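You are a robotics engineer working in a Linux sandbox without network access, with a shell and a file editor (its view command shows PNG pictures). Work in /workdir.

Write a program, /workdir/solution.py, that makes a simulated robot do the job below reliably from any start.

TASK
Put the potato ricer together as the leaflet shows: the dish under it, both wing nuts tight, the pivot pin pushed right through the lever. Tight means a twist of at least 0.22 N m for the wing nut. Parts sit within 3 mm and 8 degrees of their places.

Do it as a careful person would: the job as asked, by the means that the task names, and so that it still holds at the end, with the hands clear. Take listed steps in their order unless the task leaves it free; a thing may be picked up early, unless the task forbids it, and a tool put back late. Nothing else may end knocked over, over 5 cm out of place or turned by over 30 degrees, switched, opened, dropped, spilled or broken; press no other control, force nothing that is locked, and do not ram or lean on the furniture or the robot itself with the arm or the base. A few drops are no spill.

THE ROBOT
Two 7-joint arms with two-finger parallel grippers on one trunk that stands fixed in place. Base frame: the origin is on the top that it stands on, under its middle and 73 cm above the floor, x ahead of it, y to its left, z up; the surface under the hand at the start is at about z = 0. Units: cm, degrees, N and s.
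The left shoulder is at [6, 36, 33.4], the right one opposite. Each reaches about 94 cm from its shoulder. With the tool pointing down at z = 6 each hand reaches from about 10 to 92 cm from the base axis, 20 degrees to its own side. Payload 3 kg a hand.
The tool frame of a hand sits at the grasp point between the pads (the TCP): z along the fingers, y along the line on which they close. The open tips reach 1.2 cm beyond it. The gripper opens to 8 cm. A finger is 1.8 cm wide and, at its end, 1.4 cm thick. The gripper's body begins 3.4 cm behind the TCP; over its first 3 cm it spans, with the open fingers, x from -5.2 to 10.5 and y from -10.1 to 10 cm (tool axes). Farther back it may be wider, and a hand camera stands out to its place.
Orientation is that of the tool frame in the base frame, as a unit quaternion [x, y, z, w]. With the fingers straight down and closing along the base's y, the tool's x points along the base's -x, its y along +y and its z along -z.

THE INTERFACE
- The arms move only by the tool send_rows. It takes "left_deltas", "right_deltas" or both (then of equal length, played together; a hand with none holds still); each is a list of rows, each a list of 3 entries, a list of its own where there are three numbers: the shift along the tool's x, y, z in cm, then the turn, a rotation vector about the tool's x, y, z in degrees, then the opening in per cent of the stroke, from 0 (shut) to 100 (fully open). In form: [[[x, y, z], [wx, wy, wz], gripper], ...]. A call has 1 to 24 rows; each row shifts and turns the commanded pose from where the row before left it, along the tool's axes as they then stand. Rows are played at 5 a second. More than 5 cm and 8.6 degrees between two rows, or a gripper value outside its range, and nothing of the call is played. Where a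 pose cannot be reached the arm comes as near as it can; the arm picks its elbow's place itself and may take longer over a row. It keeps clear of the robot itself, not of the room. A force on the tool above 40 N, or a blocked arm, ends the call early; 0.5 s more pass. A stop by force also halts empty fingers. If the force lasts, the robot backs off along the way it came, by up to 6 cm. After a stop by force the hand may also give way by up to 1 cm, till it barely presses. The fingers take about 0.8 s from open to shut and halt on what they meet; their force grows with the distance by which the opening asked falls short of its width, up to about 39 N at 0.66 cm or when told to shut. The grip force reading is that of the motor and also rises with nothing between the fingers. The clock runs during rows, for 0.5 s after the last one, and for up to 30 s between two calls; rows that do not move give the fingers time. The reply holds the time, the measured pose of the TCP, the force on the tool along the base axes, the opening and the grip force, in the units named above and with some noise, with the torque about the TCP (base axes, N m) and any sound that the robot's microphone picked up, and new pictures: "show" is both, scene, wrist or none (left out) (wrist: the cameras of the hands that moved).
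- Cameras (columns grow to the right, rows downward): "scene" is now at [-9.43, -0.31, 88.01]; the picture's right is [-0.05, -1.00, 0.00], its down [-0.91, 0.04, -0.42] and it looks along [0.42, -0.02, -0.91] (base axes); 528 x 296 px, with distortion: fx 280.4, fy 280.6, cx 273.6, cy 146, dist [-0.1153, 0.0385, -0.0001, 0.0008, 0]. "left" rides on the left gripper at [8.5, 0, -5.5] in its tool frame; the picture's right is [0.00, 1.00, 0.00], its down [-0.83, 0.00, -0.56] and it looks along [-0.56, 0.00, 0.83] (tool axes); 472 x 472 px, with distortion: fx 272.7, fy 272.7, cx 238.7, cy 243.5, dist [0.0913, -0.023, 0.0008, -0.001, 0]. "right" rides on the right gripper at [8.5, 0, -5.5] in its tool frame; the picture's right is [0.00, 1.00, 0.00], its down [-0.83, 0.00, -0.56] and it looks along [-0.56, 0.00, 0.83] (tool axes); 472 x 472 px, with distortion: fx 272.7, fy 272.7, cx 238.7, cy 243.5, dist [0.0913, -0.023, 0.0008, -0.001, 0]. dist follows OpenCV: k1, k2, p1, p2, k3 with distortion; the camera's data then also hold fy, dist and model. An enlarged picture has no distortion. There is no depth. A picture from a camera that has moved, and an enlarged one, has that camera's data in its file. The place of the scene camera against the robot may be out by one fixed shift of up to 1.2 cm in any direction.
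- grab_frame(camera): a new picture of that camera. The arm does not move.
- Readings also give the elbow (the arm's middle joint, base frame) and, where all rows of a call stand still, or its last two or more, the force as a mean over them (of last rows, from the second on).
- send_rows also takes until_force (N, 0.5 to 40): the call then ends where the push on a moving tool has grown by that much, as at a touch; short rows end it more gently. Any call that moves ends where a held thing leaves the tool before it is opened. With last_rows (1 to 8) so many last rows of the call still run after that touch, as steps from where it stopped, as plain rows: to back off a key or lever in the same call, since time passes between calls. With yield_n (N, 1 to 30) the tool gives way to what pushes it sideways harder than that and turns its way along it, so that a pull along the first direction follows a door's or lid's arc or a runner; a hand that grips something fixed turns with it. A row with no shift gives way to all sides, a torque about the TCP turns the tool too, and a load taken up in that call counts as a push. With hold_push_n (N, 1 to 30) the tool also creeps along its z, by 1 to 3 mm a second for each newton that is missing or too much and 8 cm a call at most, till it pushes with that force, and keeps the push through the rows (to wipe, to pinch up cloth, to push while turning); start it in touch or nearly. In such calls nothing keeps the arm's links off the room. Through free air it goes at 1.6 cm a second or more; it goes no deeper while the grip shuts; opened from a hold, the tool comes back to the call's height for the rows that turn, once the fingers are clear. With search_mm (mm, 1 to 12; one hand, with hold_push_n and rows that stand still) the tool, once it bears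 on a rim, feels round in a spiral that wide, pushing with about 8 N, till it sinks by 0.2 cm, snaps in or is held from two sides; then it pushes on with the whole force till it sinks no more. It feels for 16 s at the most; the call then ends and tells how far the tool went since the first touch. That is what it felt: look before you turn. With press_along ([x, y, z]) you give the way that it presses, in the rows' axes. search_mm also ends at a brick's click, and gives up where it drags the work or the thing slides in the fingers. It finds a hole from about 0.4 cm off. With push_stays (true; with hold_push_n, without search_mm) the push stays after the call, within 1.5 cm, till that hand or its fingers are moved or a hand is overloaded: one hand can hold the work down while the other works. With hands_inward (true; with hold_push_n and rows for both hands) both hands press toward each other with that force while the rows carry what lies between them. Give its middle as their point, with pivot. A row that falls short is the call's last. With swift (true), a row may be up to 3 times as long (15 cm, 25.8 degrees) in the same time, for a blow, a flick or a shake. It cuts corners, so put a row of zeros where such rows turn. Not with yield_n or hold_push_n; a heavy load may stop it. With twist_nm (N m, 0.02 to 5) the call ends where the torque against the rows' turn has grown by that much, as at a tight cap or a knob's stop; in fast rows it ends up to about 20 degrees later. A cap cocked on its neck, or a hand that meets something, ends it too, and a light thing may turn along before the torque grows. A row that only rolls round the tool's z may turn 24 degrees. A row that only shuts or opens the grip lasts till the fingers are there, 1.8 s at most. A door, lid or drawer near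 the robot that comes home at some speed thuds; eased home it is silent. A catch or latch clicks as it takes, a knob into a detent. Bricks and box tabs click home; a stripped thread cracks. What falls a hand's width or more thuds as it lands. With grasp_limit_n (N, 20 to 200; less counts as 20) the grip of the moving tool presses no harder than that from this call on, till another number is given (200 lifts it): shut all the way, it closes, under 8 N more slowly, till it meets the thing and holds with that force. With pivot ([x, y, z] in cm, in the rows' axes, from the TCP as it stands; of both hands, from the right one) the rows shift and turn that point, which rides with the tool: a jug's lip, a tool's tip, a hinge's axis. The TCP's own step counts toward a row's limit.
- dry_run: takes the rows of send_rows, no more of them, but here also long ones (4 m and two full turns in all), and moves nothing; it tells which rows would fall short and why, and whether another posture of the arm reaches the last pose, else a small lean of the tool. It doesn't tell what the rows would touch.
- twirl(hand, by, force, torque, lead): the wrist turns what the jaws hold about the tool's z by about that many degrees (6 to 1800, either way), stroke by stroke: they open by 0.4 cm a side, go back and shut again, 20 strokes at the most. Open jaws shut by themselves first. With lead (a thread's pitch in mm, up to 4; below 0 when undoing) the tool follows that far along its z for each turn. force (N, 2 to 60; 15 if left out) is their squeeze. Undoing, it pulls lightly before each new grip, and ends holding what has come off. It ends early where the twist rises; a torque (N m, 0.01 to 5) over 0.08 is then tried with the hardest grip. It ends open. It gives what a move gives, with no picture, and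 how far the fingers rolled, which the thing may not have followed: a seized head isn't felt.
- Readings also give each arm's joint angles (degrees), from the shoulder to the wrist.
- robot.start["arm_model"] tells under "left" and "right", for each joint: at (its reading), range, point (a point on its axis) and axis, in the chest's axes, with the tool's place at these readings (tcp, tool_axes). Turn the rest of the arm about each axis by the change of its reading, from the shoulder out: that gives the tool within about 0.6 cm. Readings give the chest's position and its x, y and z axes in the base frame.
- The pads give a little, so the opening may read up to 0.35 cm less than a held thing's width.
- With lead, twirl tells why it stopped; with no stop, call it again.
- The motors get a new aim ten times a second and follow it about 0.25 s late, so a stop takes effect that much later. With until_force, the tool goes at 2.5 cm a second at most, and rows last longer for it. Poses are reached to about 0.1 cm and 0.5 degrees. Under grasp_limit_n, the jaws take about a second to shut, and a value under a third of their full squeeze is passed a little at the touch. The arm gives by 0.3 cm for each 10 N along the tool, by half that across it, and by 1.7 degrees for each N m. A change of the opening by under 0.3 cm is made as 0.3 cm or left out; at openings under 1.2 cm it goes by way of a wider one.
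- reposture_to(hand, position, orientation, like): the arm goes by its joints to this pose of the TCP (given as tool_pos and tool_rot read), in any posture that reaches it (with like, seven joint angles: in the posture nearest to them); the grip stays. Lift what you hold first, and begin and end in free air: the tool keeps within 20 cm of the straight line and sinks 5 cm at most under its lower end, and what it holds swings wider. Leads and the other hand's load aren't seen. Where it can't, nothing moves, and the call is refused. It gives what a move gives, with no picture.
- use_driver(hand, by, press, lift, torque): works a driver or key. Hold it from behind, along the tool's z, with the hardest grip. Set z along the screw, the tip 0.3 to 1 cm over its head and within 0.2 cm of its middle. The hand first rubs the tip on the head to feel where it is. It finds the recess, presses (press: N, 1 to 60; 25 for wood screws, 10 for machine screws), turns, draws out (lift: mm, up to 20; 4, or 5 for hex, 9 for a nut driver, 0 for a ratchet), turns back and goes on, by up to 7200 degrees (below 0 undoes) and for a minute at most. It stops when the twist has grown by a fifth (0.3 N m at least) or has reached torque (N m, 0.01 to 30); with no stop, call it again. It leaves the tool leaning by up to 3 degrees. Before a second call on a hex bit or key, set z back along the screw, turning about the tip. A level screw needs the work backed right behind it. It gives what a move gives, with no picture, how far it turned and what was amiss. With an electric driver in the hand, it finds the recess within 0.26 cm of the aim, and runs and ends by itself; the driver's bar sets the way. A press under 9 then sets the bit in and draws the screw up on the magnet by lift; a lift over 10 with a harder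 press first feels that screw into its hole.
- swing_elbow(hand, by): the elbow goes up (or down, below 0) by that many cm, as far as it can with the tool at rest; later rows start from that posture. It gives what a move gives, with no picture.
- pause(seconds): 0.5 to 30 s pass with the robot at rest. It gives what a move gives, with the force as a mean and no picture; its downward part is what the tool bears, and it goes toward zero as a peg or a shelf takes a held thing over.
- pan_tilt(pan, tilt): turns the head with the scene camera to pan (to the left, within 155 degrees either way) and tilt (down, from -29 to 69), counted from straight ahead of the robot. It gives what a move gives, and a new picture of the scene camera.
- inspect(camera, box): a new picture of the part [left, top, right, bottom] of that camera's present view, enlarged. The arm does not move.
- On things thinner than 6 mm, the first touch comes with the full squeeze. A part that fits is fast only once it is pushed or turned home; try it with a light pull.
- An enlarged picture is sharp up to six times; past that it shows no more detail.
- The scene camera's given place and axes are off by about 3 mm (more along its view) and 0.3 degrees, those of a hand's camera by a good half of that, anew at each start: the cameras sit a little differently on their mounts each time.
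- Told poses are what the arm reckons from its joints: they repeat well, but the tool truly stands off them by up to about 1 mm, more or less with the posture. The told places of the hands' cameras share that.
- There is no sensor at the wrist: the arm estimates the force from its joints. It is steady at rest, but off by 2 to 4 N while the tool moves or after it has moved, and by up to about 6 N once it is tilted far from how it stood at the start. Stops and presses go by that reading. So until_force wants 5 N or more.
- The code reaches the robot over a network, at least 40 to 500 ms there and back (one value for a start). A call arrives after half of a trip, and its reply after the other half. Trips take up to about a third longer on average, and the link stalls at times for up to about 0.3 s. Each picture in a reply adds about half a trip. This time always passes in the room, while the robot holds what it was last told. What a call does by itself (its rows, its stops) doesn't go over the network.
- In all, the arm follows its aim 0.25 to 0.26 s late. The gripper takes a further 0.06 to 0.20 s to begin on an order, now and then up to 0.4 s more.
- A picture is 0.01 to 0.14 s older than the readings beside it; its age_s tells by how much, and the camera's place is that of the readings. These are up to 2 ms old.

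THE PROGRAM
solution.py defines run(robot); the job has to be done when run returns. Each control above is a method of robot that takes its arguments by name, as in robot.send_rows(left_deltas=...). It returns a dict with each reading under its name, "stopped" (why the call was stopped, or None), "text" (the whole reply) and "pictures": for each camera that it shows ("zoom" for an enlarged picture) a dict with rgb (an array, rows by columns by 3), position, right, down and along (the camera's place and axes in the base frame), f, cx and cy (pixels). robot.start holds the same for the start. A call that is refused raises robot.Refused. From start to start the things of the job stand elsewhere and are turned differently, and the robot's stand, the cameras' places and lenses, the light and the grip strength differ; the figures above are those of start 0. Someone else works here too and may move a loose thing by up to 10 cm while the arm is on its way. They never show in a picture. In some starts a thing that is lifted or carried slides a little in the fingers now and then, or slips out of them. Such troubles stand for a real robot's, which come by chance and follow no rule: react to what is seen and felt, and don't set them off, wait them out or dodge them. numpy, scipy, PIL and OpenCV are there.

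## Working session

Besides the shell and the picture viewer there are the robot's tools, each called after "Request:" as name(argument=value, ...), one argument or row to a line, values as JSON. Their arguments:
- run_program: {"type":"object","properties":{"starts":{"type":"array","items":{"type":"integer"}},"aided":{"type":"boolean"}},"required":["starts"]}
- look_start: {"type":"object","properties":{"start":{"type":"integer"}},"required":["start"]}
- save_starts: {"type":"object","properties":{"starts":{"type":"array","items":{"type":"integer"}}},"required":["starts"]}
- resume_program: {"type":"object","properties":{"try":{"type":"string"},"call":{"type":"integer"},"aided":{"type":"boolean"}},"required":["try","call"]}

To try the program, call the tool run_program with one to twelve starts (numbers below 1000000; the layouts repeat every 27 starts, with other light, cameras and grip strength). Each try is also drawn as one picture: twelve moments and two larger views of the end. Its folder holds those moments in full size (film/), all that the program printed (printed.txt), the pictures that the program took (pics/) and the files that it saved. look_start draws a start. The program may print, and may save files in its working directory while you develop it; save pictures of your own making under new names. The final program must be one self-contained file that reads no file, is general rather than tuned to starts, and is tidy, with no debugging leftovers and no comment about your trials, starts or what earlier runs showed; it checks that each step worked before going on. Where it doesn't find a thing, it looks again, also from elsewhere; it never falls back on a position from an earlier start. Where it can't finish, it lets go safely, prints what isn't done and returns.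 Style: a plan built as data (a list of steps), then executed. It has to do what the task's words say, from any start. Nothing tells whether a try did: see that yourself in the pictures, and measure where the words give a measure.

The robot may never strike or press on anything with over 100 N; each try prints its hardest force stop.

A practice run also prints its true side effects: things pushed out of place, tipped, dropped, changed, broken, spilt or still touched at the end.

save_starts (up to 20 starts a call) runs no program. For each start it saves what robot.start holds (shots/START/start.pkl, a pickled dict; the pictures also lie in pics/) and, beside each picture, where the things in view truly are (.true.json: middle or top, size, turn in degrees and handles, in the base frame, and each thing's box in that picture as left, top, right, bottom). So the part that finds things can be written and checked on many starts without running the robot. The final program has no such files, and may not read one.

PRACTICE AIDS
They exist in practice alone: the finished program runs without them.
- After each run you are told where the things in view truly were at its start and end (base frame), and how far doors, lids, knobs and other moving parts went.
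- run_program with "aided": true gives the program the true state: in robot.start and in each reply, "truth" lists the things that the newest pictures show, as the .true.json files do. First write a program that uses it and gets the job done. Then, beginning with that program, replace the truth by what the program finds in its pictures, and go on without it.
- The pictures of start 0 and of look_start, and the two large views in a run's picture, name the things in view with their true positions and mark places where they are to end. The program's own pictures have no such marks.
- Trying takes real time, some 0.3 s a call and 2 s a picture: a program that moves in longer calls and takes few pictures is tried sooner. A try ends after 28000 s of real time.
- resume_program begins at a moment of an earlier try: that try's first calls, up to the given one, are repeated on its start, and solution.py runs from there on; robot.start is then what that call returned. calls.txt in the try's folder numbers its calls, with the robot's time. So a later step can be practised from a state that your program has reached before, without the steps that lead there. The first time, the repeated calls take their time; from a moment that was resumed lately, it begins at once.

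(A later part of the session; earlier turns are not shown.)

View /workdir/tmp/a.png

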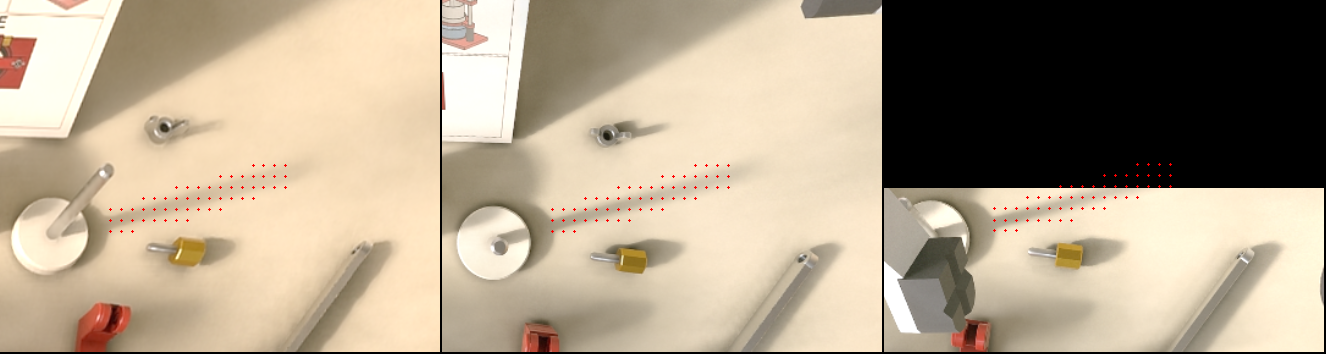

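```bash
cd /workdir && wc -l dev/src/* && cat dev/src/a_geometry.py dev/src/b_models.py
```

```text
   265 dev/src/a_geometry.py
   100 dev/src/b_models.py
   105 dev/src/c_arm.py
   279 dev/src/d_space.py
   213 dev/src/e_view.py
   207 dev/src/f_find.py
   173 dev/src/g_robot.py
   260 dev/src/h_eyes.py
   274 dev/src/i_hands.py
   357 dev/src/j_job.py
  2233 total
"""Assemble the potato ricer. Lengths are in cm, angles in degrees, poses are 4 x 4 matrices."""
import contextlib
import copy
import functools
import itertools
from collections import namedtuple

import cv2
import numpy as np
from scipy.spatial import cKDTree
from scipy.spatial.transform import Rotation

X, Y, Z = np.eye(3)


class Trouble(Exception):
    """A step did not go as planned."""


class Slip(Trouble):
    """A part has left the fingers."""


class NoRoom(Trouble):
    """No way was found that keeps the wanted distance from everything."""


class Refusal(Trouble):
    """The robot has refused a call."""


# ---------------------------------------------------------------- poses

def rotation(axis, degrees):
    """Rotation matrices about one axis, for an angle or an array of angles."""
    angle = np.radians(degrees)[..., None, None]
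    cross = np.cross(np.eye(3), axis)
    return np.eye(3) + np.sin(angle) * cross + (1 - np.cos(angle)) * (cross @ cross)


def frame(position=(0, 0, 0), axes=np.eye(3)):
    pose = np.eye(4)
    pose[:3, :3], pose[:3, 3] = axes, position
    return pose


def shift(x=0.0, y=0.0, z=0.0):
    return frame((x, y, z))


def turn(axis, degrees):
    return frame(axes=rotation(axis, degrees))


def flat(x, y, yaw=0.0, z=0.0):
    """An upright pose."""
    return frame((x, y, z), rotation(Z, yaw))


def twist(step):
    """The pose for a shift and a rotation vector."""
    return frame(step[:3], Rotation.from_rotvec(step[3:], degrees=True).as_matrix())


def untwist(pose):
    return np.r_[pose[:3, 3], Rotation.from_matrix(pose[:3, :3]).as_rotvec(degrees=True)]


def inverse(pose):
    return frame(-pose[:3, :3].T @ pose[:3, 3], pose[:3, :3].T)


def carry(pose, points):
    return points @ pose[:3, :3].T + pose[:3, 3]


def yaw_of(pose):
    return np.degrees(np.arctan2(pose[1, 0], pose[0, 0]))


def level(pose):
    """The upright pose on the table that lies under a pose."""
    return flat(pose[0, 3], pose[1, 3], yaw_of(pose))


def tilt_of(pose):
    return np.degrees(np.arccos(np.clip(pose[2, 2], -1, 1)))


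def length(vectors):
    return np.linalg.norm(vectors, axis=-1)


def unit(vectors):
    return vectors / np.maximum(length(vectors), 1e-9)[..., None]


def apart(first, second):
    """Distance and angle between two poses."""
    step = untwist(inverse(first) @ second)
    return length(step[:3]), length(step[3:])


def between(first, second, share):
    return first @ twist(untwist(inverse(first) @ second) * share)


def spaced(low, high, step):
    """The middles of equal pieces, each no longer than step."""
    count = max(1, int(np.ceil(abs(high - low) / step)))
    return low + (np.arange(count) + 0.5) * (high - low) / count


def grid(*ranges):
    return np.stack(np.meshgrid(*ranges, indexing="ij"), -1).reshape(-1, len(ranges))


def segment(start, end, step):
    """Points along a straight edge, each with the edge's direction."""
    start, end = np.asarray(start, float), np.asarray(end, float)
    size = max(length(end - start), 1e-9)
    points = start + spaced(0, size, step)[:, None] * (end - start) / size
    return np.hstack([points, np.broadcast_to((end - start) / size, points.shape)])


def circle(radius, height, step):
    angle = spaced(0, 2 * np.pi, min(step / radius, 0.5))
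    cos, sin, zero = np.cos(angle), np.sin(angle), 0 * angle
    return np.stack([radius * cos, radius * sin, zero + height, -sin, cos, zero], -1)


def clip_rays(start, way, normals, limits):
    """The stretch of each ray start + t * way, t in 0..1, that lies behind all the planes."""
    rate = way @ normals.T
    rate = np.where(np.abs(rate) < 1e-9, 1e-9, rate)
    cut = (limits - start @ normals.T) / rate
    return (np.where(rate < 0, cut, 0).max(-1).clip(0), np.where(rate > 0, cut, 1).min(-1).clip(None, 1))


# ---------------------------------------------------------------- shapes

class Prism:
    """A convex outline, counter-clockwise, drawn out along z."""

    def __init__(self, outline, bottom, top, paint, pose=np.eye(4)):
        self.corners = np.array(outline, float)
        self.bottom, self.top, self.paint, self.pose = bottom, top, paint, pose
        sides = unit(np.roll(self.corners, -1, 0) - self.corners)
        walls = np.c_[sides[:, 1], -sides[:, 0], 0 * sides[:, 0]]
        self.normals = np.vstack([walls, Z, -Z])
        self.limits = np.r_[(walls[:, :2] * self.corners).sum(1), top, -bottom]

    def edges(self, eye, step):
        found = []
        for (x, y), (u, v) in zip(self.corners, np.roll(self.corners, -1, 0)):
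            found += [segment((x, y, z), (u, v, z), step) for z in (self.bottom, self.top)]
            found.append(segment((x, y, self.bottom), (x, y, self.top), step))
        return np.vstack(found)

    def hit(self, start, way, grow):
        first, last = clip_rays(start, way, self.normals, self.limits + grow)
        return first <= last

    def skin(self, step):
        low, high = self.corners.min(0), self.corners.max(0)
        cap = grid(spaced(low[0], high[0], step), spaced(low[1], high[1], step), [self.top])
        rim = self.edges(None, step)[:, :3]
        rim = rim[rim[:, 2] == self.top]
        walls = [rim - Z * drop for drop in spaced(0, self.top - self.bottom, step)]
        return np.vstack([cap[self.hit(cap, 0 * cap, 0.01)], rim] + walls)


class Tube:
    """A cylinder about z, hollow if it has an inner radius, widening by flare for each cm up."""

    def __init__(self, inner, outer, bottom, top, paint, pose=np.eye(4), flare=0.0):
        self.inner, self.outer, self.bottom, self.top = inner, outer, bottom, top
        self.paint, self.pose, self.flare = paint, pose, flare

    def widening(self, z):
        return self.flare * (z - self.bottom)

    def edges(self, eye, step):
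        found = [circle(radius + self.widening(z), z, step)
                 for radius in {self.inner, self.outer} - {0} for z in (self.bottom, self.top)]
        share = (self.outer + self.widening(eye[2])) / max(length(eye[:2]), 1e-6)
        for side in (-1, 1) if abs(share) < 1 else ():
            angle = np.arctan2(eye[1], eye[0]) + side * np.arccos(share)
            ray = np.array([np.cos(angle), np.sin(angle), 0])
            ends = [ray * (self.outer + self.widening(z)) + Z * z for z in (self.bottom, self.top)]
            found.append(segment(*ends, step))
        return np.vstack(found)

    def hit(self, start, way, grow):
        first, last = clip_rays(start, way, np.array([Z, -Z]), np.array([self.top, -self.bottom]) + grow)
        nearest = -(start * way)[:, :2].sum(1) / np.maximum((way[:, :2] ** 2).sum(1), 1e-9)
        points = start + np.array([first, last, np.clip(nearest, first, last)])[..., None] * way
        radius = length(points[..., :2]) - self.widening(points[..., 2])
        return ((first <= last) & (radius.min(0) <= self.outer + grow)
                & (radius.max(0) >= (self.inner - grow if self.inner else 0)))

    def skin(self, step):
        rings = [(self.outer + self.widening(z), z) for z in spaced(self.bottom, self.top, step)]
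        rings += [(radius + self.widening(self.top), self.top) for radius in spaced(self.inner, self.outer, step)]
        return np.vstack([circle(radius, z, step)[:, :3] for radius, z in rings])


def block(xs, ys, zs, paint=None, pose=np.eye(4)):
    return Prism([(xs[0], ys[0]), (xs[1], ys[0]), (xs[1], ys[1]), (xs[0], ys[1])], *zs, paint, pose)


def octagon(width, bottom, top, paint, pose=np.eye(4)):
    angle = np.radians(22.5 + 45 * np.arange(8))
    return Prism(np.c_[np.cos(angle), np.sin(angle)] * width / 2 / np.cos(angle[0]), bottom, top, paint, pose)


def touches(shapes, start, way, grow):
    """Which of the rays start + t * way, t in 0..1, meet one of the shapes, grown by grow."""
    met = np.zeros(len(start), bool)
    for shape in shapes:
        met |= shape.hit(carry(inverse(shape.pose), start), way @ shape.pose[:3, :3], grow)
    return met


class Model:
    """The shapes of a part in its own frame, and the rims of its holes as (radius, pose)."""

    def __init__(self, shapes, holes=(), symmetry=1):
        self.shapes, self.holes, self.symmetry = shapes, holes, symmetry
        skins = [carry(shape.pose, shape.skin(0.7)) for shape in shapes]
        self.cloud = np.vstack(skins)
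        self.paints = np.repeat([shape.paint for shape in shapes], [len(skin) for skin in skins])
        self.low, self.high = self.cloud.min(0), self.cloud.max(0)
        self.middle = (self.low + self.high) / 2
        self.radius = length(self.cloud[:, :2]).max()
        around = grid(*[spaced(-self.radius - 2, self.radius + 2, max(0.7, self.radius / 8))] * 2, [0])
        gaps = cKDTree(self.cloud * (1, 1, 0)).query(around)[0]
        self.surroundings = around[(gaps > 1.2) & (gaps < 2.2)]

    def moved(self, pose, symmetry=1):
        """The same part, described in another frame."""
        shapes = [copy.copy(shape) for shape in self.shapes]
        for shape in shapes:
            shape.pose = pose @ shape.pose
        return Model(shapes, [(radius, pose @ rim) for radius, rim in self.holes], symmetry)

    def edges(self, eye, step):
        """Points and directions of the edges that can be seen from eye."""
        found = [(pose, circle(radius, 0, step), ()) for radius, pose in self.holes]
        found += [(shape.pose, shape.edges(carry(inverse(shape.pose), eye), step),
                   [other for other in self.shapes if other is not shape]) for shape in self.shapes]
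        points, directions = [], []
        for pose, edge, others in found:
            where = carry(pose, edge[:, :3])
            bare = ~touches(others, where, 0 * where, 0.015)
            points.append(where[bare])
            directions.append(edge[bare, 3:] @ pose[:3, :3].T)
        points, directions = np.vstack(points), np.vstack(directions)
        seen = ~touches(self.shapes, points, eye - points, -0.02)
        return points[seen], directions[seen]


def joined(models, symmetry=1):
    return Model([shape for model in models for shape in model.shapes],
                 [hole for model in models for hole in model.holes], symmetry)


# ---------------------------------------------------------------- the kit

POST = 7.0
SHOULDER_HEIGHT = 15.8
STUD_HEIGHT = 18.4
POSTS = [shift(-POST), shift(POST)]
ALONG_X = turn(Y, 90)
PIVOT = shift(0, 5.1, 3.7)
LEVER_EYE = shift(0, 9.05, 0.9)
WING = [(0.62, 1), (0.9, 0), (1.8, 0.75), (1.8, 1.7), (1.55, 2), (1.15, 2)]

MODELS = {
    "stand": Model(
        [block((-9.42, 9.42), (-5.67, 5.67), (0.08, 1.42), "red"), Tube(4.2, 4.55, 1.42, 1.8, "red")]
        + [Tube(0, 0.6, 1.42, SHOULDER_HEIGHT, "grey", post) for post in POSTS]
        + [Tube(0, 0.37, SHOULDER_HEIGHT, STUD_HEIGHT - 0.1, "grey", post) for post in POSTS], symmetry=2),
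    "post": Model([Tube(0, 0.6, 10, SHOULDER_HEIGHT, "grey"),
                   Tube(0, 0.37, SHOULDER_HEIGHT, STUD_HEIGHT - 0.1, "grey")],
                  [(0.29, shift(z=STUD_HEIGHT))], symmetry=0),
    "dish": Model([Tube(3.6, 3.85, 0, 4.3, "blue", flare=0.267), Tube(0, 3.8, 0, 0.5, "blue")],
                  [(3.53, shift(z=0.5))], symmetry=0),
    "spacer": Model([Tube(0.68, 1.17, 0, 5.5, "black")], symmetry=0),
    "cradle": Model(
        [Tube(4.1, 4.77, 0, 0.97, "red"), Tube(3.42, 4.2, 0, 0.3, "red")]
        + [Tube(0.68, 1.38, 0, 0.97, "red", post) for post in POSTS]
        + [block(xs, (-0.98, 0.98), (0, 0.97), "red") for xs in ((-6, -4.6), (4.6, 6))], symmetry=2),
    "sieve": Model([Tube(3.72, 3.99, 0, 1.97, "grey"), Tube(0, 3.9, 0, 0.3, "holes")], symmetry=0),
    "barrel": Model([Tube(3.37, 3.63, 0, 5.97, "grey")], symmetry=0),
    "plunger": Model([Tube(0, 3.27, 0, 1, "grey"), Tube(0, 0.6, 1, 10.7, "grey"),
                      Tube(0, 0.38, 10.7, 10.9, "grey")], symmetry=0),
    "bridge": Model(
        [block((-8.5, 8.5), (-1.29, 1.29), (0, 1), "red"), block((-1.17, 1.17), (-5.7, 6.4), (0, 1), "red"),
         block((-1.17, 1.17), (-5.7, -4.5), (1, 2.8), "red"), block((-1.17, 1.17), (4.2, 6.4), (1, 2.8), "red"),
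         block((-1.17, 1.17), (6.07, 6.4), (2.8, 3.6), "red"),
         Tube(0.45, 1.1, 0.45, 1.17, "red", PIVOT @ ALONG_X), Tube(0, 1.1, -1.45, -0.45, "red", PIVOT @ ALONG_X)]
        + [block(xs, (-5.7, -4.5), (2.8, 4.1), "red") for xs in ((-1.17, -0.45), (0.45, 1.17))],
        [(0.68, shift(z=1))] + [(0.46, post @ shift(z=1)) for post in POSTS]),
    "nut": Model([Tube(0.43, 0.92, 0, 1, "grey")]
                 + [Prism(WING, -0.24, 0.24, "grey", turn(Z, yaw) @ turn(X, 90)) for yaw in (0, 180)], symmetry=2),
    "lever": Model([block((-1.2, 1.2), (-9.85, -3.3), (0, 1.8), "black"),
                    block((-0.4, 0.4), (-3.3, 8.5), (0, 1.8), "grey"),
                    Tube(0.45, 0.9, -0.4, 0.4, "grey", LEVER_EYE @ ALONG_X)]),
    "pin": Model([octagon(2, 0, 2.2, "brass", shift(z=1) @ ALONG_X),
                  Tube(0, 0.385, -2.3, 0, "grey", shift(z=1) @ ALONG_X)]),
    "leaflet": Model([block((-21, 21), (0, 30.5), (0, 0.3), "print", turn(X, 60))]),
}
MODELS["posts"] = joined([MODELS["post"].moved(post) for post in POSTS], symmetry=2)

# The turn that brings a part that is the same either way up on to itself.
FLIPS = {"spacer": shift(z=5.5) @ turn(X, 180), "barrel": shift(z=5.97) @ turn(X, 180),
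         "lever": shift(z=1.8) @ turn(Y, 180)}

# The turn that leaves a part looking much the same from above, though it is not.
LOOKALIKES = {"pin": [shift(2.2) @ turn(Z, 180)]}

# How a part may lie after a fall: its turn from upright, and its symmetry about the vertical then.
TIPPED = {"spacer": [(turn(Y, 90), 2)], "barrel": [(turn(Y, 90), 2)], "plunger": [(turn(Y, 105.4), 1)],
          "pin": [(turn(Y, 90), 8)], "lever": [(turn(Y, 90), 1)],
          "nut": [(turn(X, 90) @ turn(Z, roll), 1) for roll in (0, -22, 22)]}

# Where the fingers close on a part: how much the grip is disliked, the turn about z, the point after that turn, the
# lean about x, the width that the fingers meet along y, and their opening before.
GRIPS = {
    "dish": [(0, 0, (0, 4.72, 3.7), -14, 0.45, 2.5)],
    "spacer": [(0, 0, (0, 0, 5.1), 0, 2.32, 4.2)],
    "cradle": [(abs(yaw) / 8, yaw, (0, 4.4, 1.35), 0, 0.75, 3.0) for yaw in (0, -25, 25, -50, 50)],
    "sieve": [(0, 0, (0, 3.85, 2.1), 0, 0.33, 2.0)],
    "barrel": [(0, 0, (0, 3.5, 5.4), 0, 0.35, 2.0), (20, 0, (0, 0, 5.4), 0, 7.26, 8.0)],
    "plunger": [(0, 0, (0, 0, 10), 0, 1.15, 3.4), (10, 0, (0, 0, 7.5), 0, 1.15, 3.4)],
    "bridge": [(0, 90, (-2.8, 0, 1.35), 0, 2.32, 4.2), (2, 90, (2.7, 0, 1.75), 0, 2.32, 4.2),
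               (12, 90, (-5.1, 0, 2.6), 0, 2.32, 4.2)],
    "nut": [(0, 0, (0, 0, 1.35), 0, 1.8, 4.4), (8, 90, (0, 0, 1.35), 0, 3.6, 5.4)],
    "lever": [(0, 90, (0.6, 0, 1.5), 0, 0.78, 3.0), (8, 90, (-4.6, 0, 1.5), 0, 2.4, 4.4),
              (16, 90, (5, 0, 1.5), 0, 0.78, 3.0)] + [(20, 90, (-5.5, 0, 0.9), lean, 1.8, 4.0) for lean in (-90, 90)],
    "pin": [(0, 0, (1.3, 0, 1.35), 0, 2.0, 4.0), (10, 90, (0, 0.1, 1.35), 0, 4.6, 6.4)],
}

# The fingers stand upright with their tips this high, so as to close on a low wall and not on the ledge at its foot.
LEDGES = {"cradle": 0.46}

# Grips that serve to shift a part on the table, but let it swivel when it is pushed on to the stand.
ROUGH_GRIPS = {
    "cradle": [(12, 90, (0, 6.2, 1.35), 0, 4.4, 6.4), (20, 0, (POST, 0, 1.35), 0, 2.7, 4.6)],
    "bridge": [(cost, 0, (side * x, 0, 1.35), 0, 2.58, 4.4)
               for cost, x in ((4, 2.9), (7, 4.6), (20, 7.3)) for side in (-1, 1)],
}


@functools.lru_cache(None)
def attitudes(name, model):
    """The ways in which a part can rest on the table, upright first: its pose and its model in a level frame."""
    found = [(np.eye(4), model)]
    for pose, symmetry in TIPPED.get(name, []):
        points = carry(pose, model.edges(1e3 * pose[0, :3], 0.1)[0])
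        low, high = points.min(0), points.max(0)
        pose = shift(*-(low + high)[:2] / 2, -low[2]) @ pose
        found.append((pose, model.moved(pose, symmetry)))
    return found
```

```bash
cd /workdir && cat dev/src/e_view.py dev/src/f_find.py
```

```text
# ---------------------------------------------------------------- pictures

class View:
    """A picture, its camera, and what of the robot stands in its way."""

    def __init__(self, picture, pose=None, balls=np.zeros((0, 4)), hand=()):
        self.rgb = picture["rgb"].astype(np.float32)
        axes = np.array([picture[key] for key in ("right", "down", "along")]).T
        self.pose = frame(picture["position"], axes) if pose is None else pose
        self.focus = np.array([picture["f"], picture.get("fy", picture["f"])])
        self.centre = np.array([picture["cx"], picture["cy"]])
        self.distortion = picture.get("dist")
        self.size = np.array(self.rgb.shape[1::-1])
        self.blank = self.rgb.max(-1) < 0
        self.balls, self.hand = balls, hand
        self.extent, self.maps = None, {}

    @property
    def eye(self):
        return self.pose[:3, 3]

    def scale(self, point):
        """Pixels to the cm at a point."""
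        return self.focus[0] / max(1.0, (point - self.eye) @ self.pose[:3, 2])

    def project(self, points):
        local = (points - self.eye) @ self.pose[:3, :3]
        slopes = local[..., :2] / np.maximum(local[..., 2:], 1e-3)
        if self.distortion is not None:
            square = np.minimum((slopes ** 2).sum(-1, keepdims=True), 2.5)
            slopes = slopes * (1 + self.distortion[0] * square + self.distortion[1] * square ** 2)
        return self.centre + self.focus * slopes

    def read(self, image, pixels):
        """The values of a map of this picture at the nearest pixels."""
        pixels = np.rint(pixels).astype(int).clip(0, self.size - 1)
        return image[pixels[..., 1], pixels[..., 0]]

    def sample(self, pixels):
        pixels = pixels.astype(np.float32)
        return cv2.remap(self.rgb, pixels[..., 0], pixels[..., 1], cv2.INTER_LINEAR, borderMode=cv2.BORDER_REPLICATE)

    def shows(self, points, things=()):
        """Which points lie in the picture, with neither the robot nor one of the things before them."""
        pixels = self.project(points)
        seen = ((pixels >= 3) & (pixels <= self.size - 4)).all(-1) & ~self.read(self.blank, pixels)
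        rays = self.eye - points
        for x, y, z, radius in self.balls:
            share = ((((x, y, z) - points) * rays).sum(-1) / (rays ** 2).sum(-1)).clip(0, 1)
            seen &= length(points + share[:, None] * rays - (x, y, z)) > radius
        seen &= ~touches(self.hand, points, rays, 0)
        for thing in things:
            seen &= ~touches(thing.model.shapes, carry(inverse(thing.pose), points), rays @ thing.pose[:3, :3], -0.02)
        return seen

    def open(self):
        """The pixels through which the table is not hidden by the robot."""
        if "open" not in self.maps:
            pixels = grid(*(np.arange(0, size, 4) + 1.5 for size in self.size[::-1]))[:, ::-1]
            seen = self.shows(self.on_table(pixels)).reshape(len(range(0, self.size[1], 4)), -1)
            self.maps["open"] = seen.repeat(4, 0).repeat(4, 1)[:self.size[1], :self.size[0]]
        return self.maps["open"]

    def on_table(self, pixels):
        rays = np.c_[(pixels - self.centre) / self.focus, np.ones(len(pixels))] @ self.pose[:3, :3].T
        return self.eye + rays * (self.eye[2] / np.maximum(-rays[:, 2:], 1e-3))

    def grain(self, blur):
        """The direction of the edge at each pixel as a complex number of twice its angle, near 0 where there is none."""
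        blur = max(0.8, round(2 * blur) / 2)
        if blur not in self.maps:
            width = min(2.5, 0.5 + 0.4 * blur)
            smooth = cv2.GaussianBlur(self.rgb, (0, 0), width)
            slope = cv2.Sobel(smooth, cv2.CV_32F, 1, 0) + 1j * cv2.Sobel(smooth, cv2.CV_32F, 0, 1)
            steep = np.sqrt((np.abs(slope) ** 2).sum(-1)) + 1e-3
            ridge = (steep - 0.8 * cv2.GaussianBlur(steep, (0, 0), 3.5 * width)).clip(0) ** 2
            floor = (1.2 * np.median(steep[~self.blank][::7]) + 8 / width) ** 2
            grain = (slope ** 2).sum(-1) / steep ** 2 * ridge / (ridge + floor) * ~self.blank
            grain = cv2.GaussianBlur(grain.real, (0, 0), 0.6 * blur) + 1j * cv2.GaussianBlur(grain.imag, (0, 0), 0.6 * blur)
            self.maps[blur] = grain / np.hypot(np.abs(grain), 0.45 * width / blur)
        return self.maps[blur]

    def paint(self, name):
        """Which pixels could be of this colour or pattern."""
        if name not in self.maps:
            red, green, blue = np.moveaxis(np.log(cv2.GaussianBlur(self.rgb, (0, 0), 1) + 10), -1, 0)
            scale = np.clip(self.scale(self.on_table(self.size[None] / 2)[0]), 3, 100)
            coarse = cv2.resize(self.rgb.max(-1).clip(0, 255).astype(np.uint8), None, fx=1 / scale, fy=1 / scale)
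            usual = cv2.resize(cv2.medianBlur(coarse, 13), tuple(self.size)) if self.extent else np.percentile(coarse, 65)
            bright = np.maximum(red, blue) - np.log(usual + 10.0)
            grey = (np.abs(red - green - 0.05) < 0.25) & (np.abs(blue - green + 0.2) < 0.28)
            grain = self.grain(1)
            busy = cv2.blur(np.abs(grain), (int(7 * scale),) * 2)
            local = cv2.blur(np.dstack([np.abs(grain), grain.real, grain.imag]), (int(1.5 * scale),) * 2)
            self.maps.update(red=red - green > 0.5, blue=blue - red > 0.05, black=grey & (bright < -0.55),
                             brass=(blue - green < -0.7) & (red - green < 0.5), grey=grey, print=grey & (busy > 0.12),
                             holes=local[..., 0] - length(local[..., 1:]) > 0.15)
        return self.maps[name]

    def covered(self, things, grow):
        """The pixels taken up by things, and those within grow cm of them."""
        mask = np.zeros(self.blank.shape, np.uint8)
        for thing in things:
            width = 1 + int(2 * grow * self.scale(thing.pose[:3, 3]))
            for shape in thing.model.shapes:
                pixels = self.project(carry(thing.pose @ shape.pose, shape.edges(1e3 * Z, 0.7)[:, :3]))
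                hull = cv2.convexHull(pixels.clip(-5e3, 5e3).round().astype(np.int32))
                cv2.fillConvexPoly(mask, hull, 1)
                cv2.polylines(mask, [hull], True, 1, width)
        return mask > 0


def plan_view(tiles, low, high, scale):
    """Pictures taken from one place, joined into one that looks straight down on the table from there."""
    eye = tiles[0].eye
    columns, rows = np.arange(high[1], low[1], -1 / scale), np.arange(high[0], low[0], -1 / scale)
    view = View(dict(rgb=np.zeros((len(rows), len(columns), 3)), position=eye, right=-Y, down=-X, along=-Z,
                     f=scale * eye[2], cx=(high[1] - eye[1]) * scale, cy=(high[0] - eye[0]) * scale),
                balls=tiles[0].balls, hand=tiles[0].hand)
    weights = np.zeros(view.blank.shape, np.float32)
    for tile in tiles:
        tile_lens, own_lens = (np.array([[each.focus[0], 0, each.centre[0]], [0, each.focus[1], each.centre[1]], Z])
                               for each in (tile, view))
        warp = tile_lens @ tile.pose[:3, :3].T @ view.pose[:3, :3] @ np.linalg.inv(own_lens)
        pixels = grid(*(np.arange(size) for size in tile.blank.shape)).reshape(*tile.blank.shape, 2)
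        ramp = np.minimum(pixels, np.array(tile.blank.shape) - 1 - pixels).min(-1).clip(0, 25).astype(np.float32)
        rgb, weight = (cv2.warpPerspective(image, warp, tuple(view.size), flags=cv2.INTER_LINEAR | cv2.WARP_INVERSE_MAP)
                       for image in (tile.rgb, ramp))
        shared = (weights > 0) & (weight > 0)
        if shared.sum() > 200:
            rgb *= np.median(view.rgb[shared] / weights[shared, None] / (rgb[shared] + 0.5), axis=0)
        view.rgb += weight[..., None] * rgb
        weights += weight
    view.extent = tuple(zip(low, high))
    view.rgb /= np.maximum(weights, 1e-6)[..., None]
    view.blank = cv2.dilate(np.uint8(weights == 0), np.ones((7, 7))) > 0
    return view


# ---------------------------------------------------------------- fitting a part to a picture

class Outline:
    """The edges of a thing that a picture can show."""

    def __init__(self, view, thing, others=(), spacing=5):
        self.view = view
        self.scale = view.scale(carry(thing.pose, thing.model.middle))
        points, directions = thing.model.edges(carry(inverse(thing.pose), view.eye), max(0.1, spacing / self.scale))
        seen = view.shows(carry(thing.pose, points), [each for each in others if each is not thing])
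        self.points, self.directions = points[seen], directions[seen]
        self.share = seen.sum() / max(1, len(seen))

    def project(self, pose):
        """Pixels, unit normals and weights of the edge points; edges that run along the view count little."""
        pixels = self.view.project(carry(pose, self.points))
        along = (self.view.project(carry(pose, self.points + 0.01 * self.directions)) - pixels) / 0.01
        return pixels, unit(along)[:, ::-1] * (1, -1), np.minimum(1, length(along) / self.scale)

    def agreement(self, pose, blur=1.0, shifts=np.zeros((1, 3))):
        """How well the picture's edges follow the outline, from 0 to 1, for each shift of the pose."""
        _, normals, weights = self.project(pose)
        pixels = self.view.project(carry(pose, self.points) + shifts[:, None])
        found = self.view.read(self.view.grain(blur), pixels)
        return (found @ (weights * (normals[:, 0] - 1j * normals[:, 1]) ** 2)).real / max(weights.sum(), 1e-6)

    def search(self, pose, reach):
        """The best pose within a reach along the part's x, y and z and in degrees about its z."""
        arc = np.radians(length(self.points[:, :2]).max())
        reach = np.multiply(reach, (1, 1, 1, arc))
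        while True:
            step = max(reach.max() / 7, 1.2 / self.scale)
            *offsets, arcs = [step * np.arange(-count, count + 1) for count in np.round(reach / step)]
            shifts = grid(*offsets) @ pose[:3, :3].T
            turned = [pose @ turn(Z, yaw) for yaw in arcs / arc]
            scores = np.array([self.agreement(each, 0.7 * step * self.scale, shifts) for each in turned])
            which, where = np.unravel_index(scores.argmax(), scores.shape)
            pose = frame(shifts[where]) @ turned[which]
            if step < max(0.08, 2.5 / self.scale):
                return pose
            reach = np.minimum(reach, 1.5 * step)

    def crossings(self, pose, stride):
        """Where the picture has edges across each edge point, in cm, and how clear they are."""
        pixels, normals, weights = self.project(pose)
        across = np.arange(-9, 10)[:, None] * stride * self.scale * normals[:, None]
        profile = sum(self.view.sample(pixels[:, None] + across + side * normals[:, None, ::-1] * (1, -1))
                      for side in (-2, -1, 0, 1, 2)) / 5
        slope = length(profile[:, 2:] - profile[:, :-2])
        before, here, after = slope[:, :-2], slope[:, 1:-1], slope[:, 2:]
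        places = np.arange(-7, 8) + ((after - before) / np.maximum(4 * here - 2 * before - 2 * after, 1e-6)).clip(-0.5, 0.5)
        floor = 3 * np.percentile(slope, 25) + 2
        clear = here ** 2 / (here ** 2 + floor ** 2) * np.sqrt(here / (here.max(1, keepdims=True) + 1e-6))
        rates = np.array([((self.view.project(carry(pose @ twist(0.01 * step), self.points)) - pixels) * normals).sum(1)
                          for step in np.eye(6)]).T / 0.01 / self.scale
        return places * stride, clear * ((here >= before) & (here > after)), weights, rates

    def refine(self, pose, expected, doubt):
        """The pose that fits best, given the standard deviations of the expected one."""
        stride = max(0.018, 0.7 / self.scale)
        prior = np.diag(1 / np.square(doubt))
        for widths in ((5, 4, 3, 3), (3, 2.5, 2, 2, 1.6, 1.6)):
            places, clear, weights, rates = self.crossings(pose, stride)
            offset, step = untwist(inverse(expected) @ pose), np.zeros(6)
            for width in widths:
                votes = clear * np.exp(-0.5 * ((places - (rates @ step)[:, None]) / (width * stride)) ** 2)
                total = votes.sum(1) + 1e-9
                trust = weights * total / (total + 0.15) * 15 / len(weights) / (1.5 * stride) ** 2
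                information = rates.T @ (trust[:, None] * rates)
                step = np.linalg.solve(information + prior,
                                       rates.T @ (trust * (votes * places).sum(1) / total) - prior @ offset)
            pose = pose @ twist(step)
        return pose


# ---------------------------------------------------------------- finding parts

Match = namedtuple("Match", "score pose")
NO_MATCH = Match(0.0, None)
ON_TABLE = np.array([1, 1, 0.15, 0.3, 0.3, 6])
CLUTTER_HEIGHT = 7.0


def best(matches):
    return max(matches, key=lambda match: match.score, default=NO_MATCH)


def fit(view, thing, others, reach, doubt, certain=False):
    """The thing's pose in a picture, and how well the picture bears it out, from 0 to 1. Unless it is certain to be
    there, its colours count too, and how much of it shows."""
    model, trial = thing.model, thing.at(thing.pose)
    others = [each for each in others if each is not thing]
    for settle in (lambda: outline.search(trial.pose, reach), lambda: outline.refine(trial.pose, thing.pose, doubt)):
        outline = Outline(view, trial, others)
        if len(outline.points) < 8:
            return Match(0.0, thing.pose)
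        trial.pose = settle()
    agreement = outline.agreement(trial.pose, 0.8 + 0.03 * outline.scale)[0]
    if certain:
        return Match(agreement * min(1, len(outline.points) / 40), trial.pose)
    points = trial.cloud()
    seen = view.shows(points, others + [trial])
    colours = [view.read(view.paint(paint), view.project(points[seen & (model.paints == paint)]))
               for paint in {shape.paint for shape in model.shapes[:2]}]
    colour = min([each.mean() for each in colours if len(each)], default=0.5)
    return Match(agreement * min(1, 0.2 + 1.5 * colour) * min(1, 0.3 + outline.share), trial.pose)


def fit_resting(view, thing, others, distance, angle):
    """The same for a part that rests on the table, within a distance and a turn of where it is thought to be."""
    rest, model = min(thing.attitudes(), key=lambda each: length(each[0][2, :3] - thing.pose[2, :3]))
    lying = Thing(thing.name, level(thing.pose @ inverse(rest)), model)
    score, pose = fit(view, lying, [each for each in others if each is not thing],
                      (distance, distance, 0, angle * bool(model.symmetry)), ON_TABLE)
    return Match(score, level(pose) @ rest)


def fit_held(view, thing, others, tool, slide, yaws=(0,), leans=(0,), rolls=(0,)):
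    """The same for a part in the fingers, which may have slid on the pads by so much along and across the line of
    sight. It may also have turned about its own axis, leant to one pad and rolled between them by some angles."""
    hold = inverse(tool) @ thing.pose
    sight = carry(inverse(tool), view.eye) - carry(hold, thing.model.middle)
    jaws, matches = turn(Y, np.degrees(np.arctan2(-sight[2], sight[0]))) @ turn(X, 90), []
    for yaw, lean, roll in itertools.product(yaws, leans, rolls):
        inside = inverse(jaws) @ turn(X, lean) @ hold @ turn(Z, yaw)
        start = Thing(thing.name, tool @ jaws @ turn(Z, roll), thing.model.moved(inside))
        doubt = np.r_[0.6 * np.array(slide), 0.12, 1.2, 2, 5]
        score, pose = fit(view, start, others, (*slide, 0.2, 6), doubt, certain=True)
        matches.append(Match(score, pose @ inside))
    return best(matches)


def scan(view, model, known, count):
    """The poses on the table where a plan view looks most like the top of a part."""
    scale = view.scale(np.zeros(3))
    step = max(model.radius / 14, 2 / scale)
    points, directions = model.edges(1e3 * Z, 2.5 * step)
    top = ~touches(model.shapes, points + 0.1 * Z, 0 * points + 99 * Z, 0.02) & (np.abs(directions[:, 2]) < 0.9)
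    points, directions = points[top], directions[top]
    patch = model.cloud[model.paints == model.paints[0]]
    patch = patch[::1 + len(patch) // 16]
    bare = view.open() & ~view.covered(known, 0.2)
    grain, painted = view.grain(0.7 * step * scale) * bare, view.paint(model.paints[0]) & bare
    detail = np.abs(view.grain(1)) * bare
    spots = grid(*(np.arange(low, high, step) for low, high in view.extent), [0])
    pixels, size = view.project(spots + model.middle[2] * Z), (int(2 * model.radius * scale),) * 2
    busy, coloured = (view.read(cv2.boxFilter(np.float32(each), -1, size, normalize=False), pixels) / scale
                      for each in (detail, painted))
    sweep = 360 / model.symmetry if model.symmetry else 1
    yaws = spaced(0, sweep, np.degrees(1.7 * step / model.radius))
    spots = spots[(busy > 0.3 * len(points) * step) & (coloured > model.radius * scale / 2)]
    scores = np.zeros((len(spots), len(yaws)))
    batches = np.array_split(np.arange(len(spots)), 1 + len(spots) // 2000)
    for (index, yaw), batch in itertools.product(enumerate(yaws), batches):
        edge, ahead, inside, outside = (each @ rotation(Z, yaw).T for each in (
            points, points + 0.01 * directions, patch, model.surroundings[::2]))
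        likely = batch[view.read(painted, view.project(inside + spots[batch, None])).mean(1) > 0.25]
        here = spots[likely, None]
        pixels = view.project(edge + here)
        along = unit(view.project(ahead + here) - pixels)
        match = (view.read(grain, pixels) * (along[..., 1] + 1j * along[..., 0]) ** 2).real.mean(1)
        around = 1 - view.read(detail, view.project(outside + here)).mean(1)
        scores[likely, index] = match / (0.4 + 0.6 * view.read(bare, pixels).mean(1)) * around ** (6 / model.radius)
    poses = []
    while len(poses) < count and scores.size and scores.max() > 0:
        where, which = np.unravel_index(scores.argmax(), scores.shape)
        poses.append(flat(*spots[where, :2], yaws[which]))
        turned = np.abs((yaws - yaws[which] + sweep / 2) % sweep - sweep / 2)
        scores[np.ix_(length(spots - spots[where]) < model.radius, (turned < 60) | (model.symmetry != 1))] = 0
    return poses, step


def specks(view, known, count):
    """The spots where a plan view shows something small and grey by itself, with sharp edges in all directions."""
    def spread(image, size):
        return cv2.GaussianBlur(np.float32(image), (0, 0), size * scale)

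    scale = view.scale(np.zeros(3))
    grey = np.log(cv2.GaussianBlur(view.rgb, (0, 0), 0.8).sum(-1) + 30)
    slope = cv2.Sobel(grey, cv2.CV_32F, 1, 0) + 1j * cv2.Sobel(grey, cv2.CV_32F, 0, 1)
    slope *= view.open() & ~view.covered(known, 0.6)
    grain = slope ** 2 / (np.abs(slope) + 1e-6)
    near, wide = (spread(np.abs(slope), size) - np.hypot(spread(grain.real, size), spread(grain.imag, size))
                  for size in (0.7, 2.5))
    strength = near / (wide + 0.05) * np.minimum(1, 5 * spread(view.paint("grey"), 0.7))
    peaks = np.argwhere((strength == cv2.dilate(strength, np.ones((int(4 * scale),) * 2))) & (strength > 0.1))
    spots = view.on_table(peaks[np.argsort(-strength[tuple(peaks.T)])[:count], ::-1])
    return spots + (view.eye - spots) / view.eye[2]


def turned_starts(thing, spot, ways):
    """A part at a spot on the table in all the ways in which it can lie, roughly."""
    return [thing.at(flat(*spot[:2], yaw) @ rest) for rest, model in ways
            for yaw in range(0, 360 // (model.symmetry or 360), 36)]


def isolation(view, thing, known):
    """How bare the table is round a thing, from 0 to 1."""
    band = view.covered([thing], 2) & ~view.covered([thing, *known], 0.7) & view.open()
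    return 1 - np.abs(view.grain(1)[band]).sum() / (1 + band.sum())


def overlaps(thing, others):
    own = thing.cloud()[:, :2]
    taken = [FIXTURES.cloud[FIXTURES.cloud[:, 2] < 4, :2]] + [each.cloud()[:, :2] for each in others]
    return any((cKDTree(first).query(second, distance_upper_bound=0.5)[0] < 0.5).mean() > 0.3
               for points in taken for first, second in ((own, points), (points, own)))


def rate(view, starts, known, distance, angle):
    """How well a plan view bears out a part that lies by itself on the table, near one of some poses."""
    score, pose = best(fit_resting(view, thing, known, distance, angle) for thing in starts)
    found = starts[0].at(pose)
    return Match(score * isolation(view, found, known) ** min(3, 12 / found.model.radius), pose)


def candidates(view, thing, known, ways):
    """Where a plan view may show a part, resting in one of some ways, apart from the known things."""
    found = []
    if thing.name == "nut":
        found += [rate(view, turned_starts(thing, spot, ways), known, 1.4, 20) for spot in specks(view, known, 4)]
    else:
        for rest, model in ways:
            poses, step = scan(view, model, known, 4)
            found += [rate(view, [thing.at(pose @ rest)], known, 1.5 * step, np.degrees(2 * step / model.radius))
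                      for pose in poses]
    return [match for match in found if not overlaps(thing.at(match.pose), known)]


def confirm(views, thing, known):
    """How well all the views that show its place bear out a part; those from near by count most."""
    weights = [view.shows(thing.cloud(), known).mean() ** 2 * 40 / view.eye[2] for view in views]
    votes, pose = 0.0, None
    for index in np.argsort(weights)[::-1]:
        view, weight = views[index], weights[index]
        if weight > 0.05:
            distance = 1.5 if pose is None or view.eye[2] > 60 else 0.5
            start = thing if pose is None else thing.at(pose)
            match = rate(view, [start], known, distance, 30 / thing.model.radius)
            votes, pose = votes + weight * match.score, match.pose if pose is None else pose
    return Match(votes / (sum(weights) + 0.15), thing.pose if pose is None else pose)


def identify(views, thing, known, ways, likelihood):
    """The place that the views bear out best for a part, given how likely each place is beforehand."""
    def weighed(match):
        return Match(match.score * likelihood(match.pose), match.pose)

    found = sorted((weighed(match) for view in views for match in candidates(view, thing, known, ways)),
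                   key=lambda match: -match.score)
    chosen = []
    for match in found:
        gaps = [apart(match.pose, each.nearest(each.pose, match.pose)) for each in chosen]
        if match.score > 0.4 * found[0].score and not any(np.less(gap, (1.5, 15)).all() for gap in gaps):
            chosen.append(thing.at(match.pose))
    rated = [weighed(confirm(views, each, known)) for first in chosen[:6] for each in [first, *first.lookalikes()]]
    print("identify", thing.name, " ".join("%.2f@%.0f,%.0f/%.0f" % (m.score, *m.pose[:2, 3], tilt_of(m.pose)) for m in sorted(rated, key=lambda m: -m.score)[:3]))  # DEBUG
    return best(rated)


def chart(views, things):
    """Points that stand for whatever else is on the table, and the spots where nothing can be put down.
    What stands as far back as the leaflet is taken to be as tall."""
    xs, ys = np.arange(-10.0, 76), np.arange(-90.0, 91)
    cells = grid(xs, ys, [0])
    plain, busy, beside = np.zeros((3, len(cells)), bool)
    for view in views:
        marked = (np.abs(view.grain(1)) > 0.6) | ~view.paint("grey") | view.paint("black")
        seen, pixels = view.shows(cells), view.project(cells)
        known = view.covered(things, 1.8)
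        marked = view.read(cv2.blur(np.float32(marked & ~known & view.open()), (19, 19)) > 0.12, pixels)
        known = view.read(known, pixels)
        plain |= seen & ~marked & ~known
        busy |= seen & marked & ~known
        beside |= seen & view.read(view.covered([each for each in things if each.name != "leaflet"], 1.8), pixels)
    busy = cv2.morphologyEx(np.uint8(busy & ~plain).reshape(len(xs), -1), cv2.MORPH_OPEN, np.ones((3, 3))).ravel() > 0
    leaflet = next(each for each in things if each.name == "leaflet")
    tops = (1.75 * carry(inverse(leaflet.pose), cells)[:, 1]).clip(CLUTTER_HEIGHT, leaflet.model.high[2] + 1)
    clutter = [cells[busy] + share * np.outer(tops[busy], Z) for share in (1, 0.75, 0.5, 0.25)]
    return np.vstack(clutter), cells[busy | ~(plain | beside)]
```

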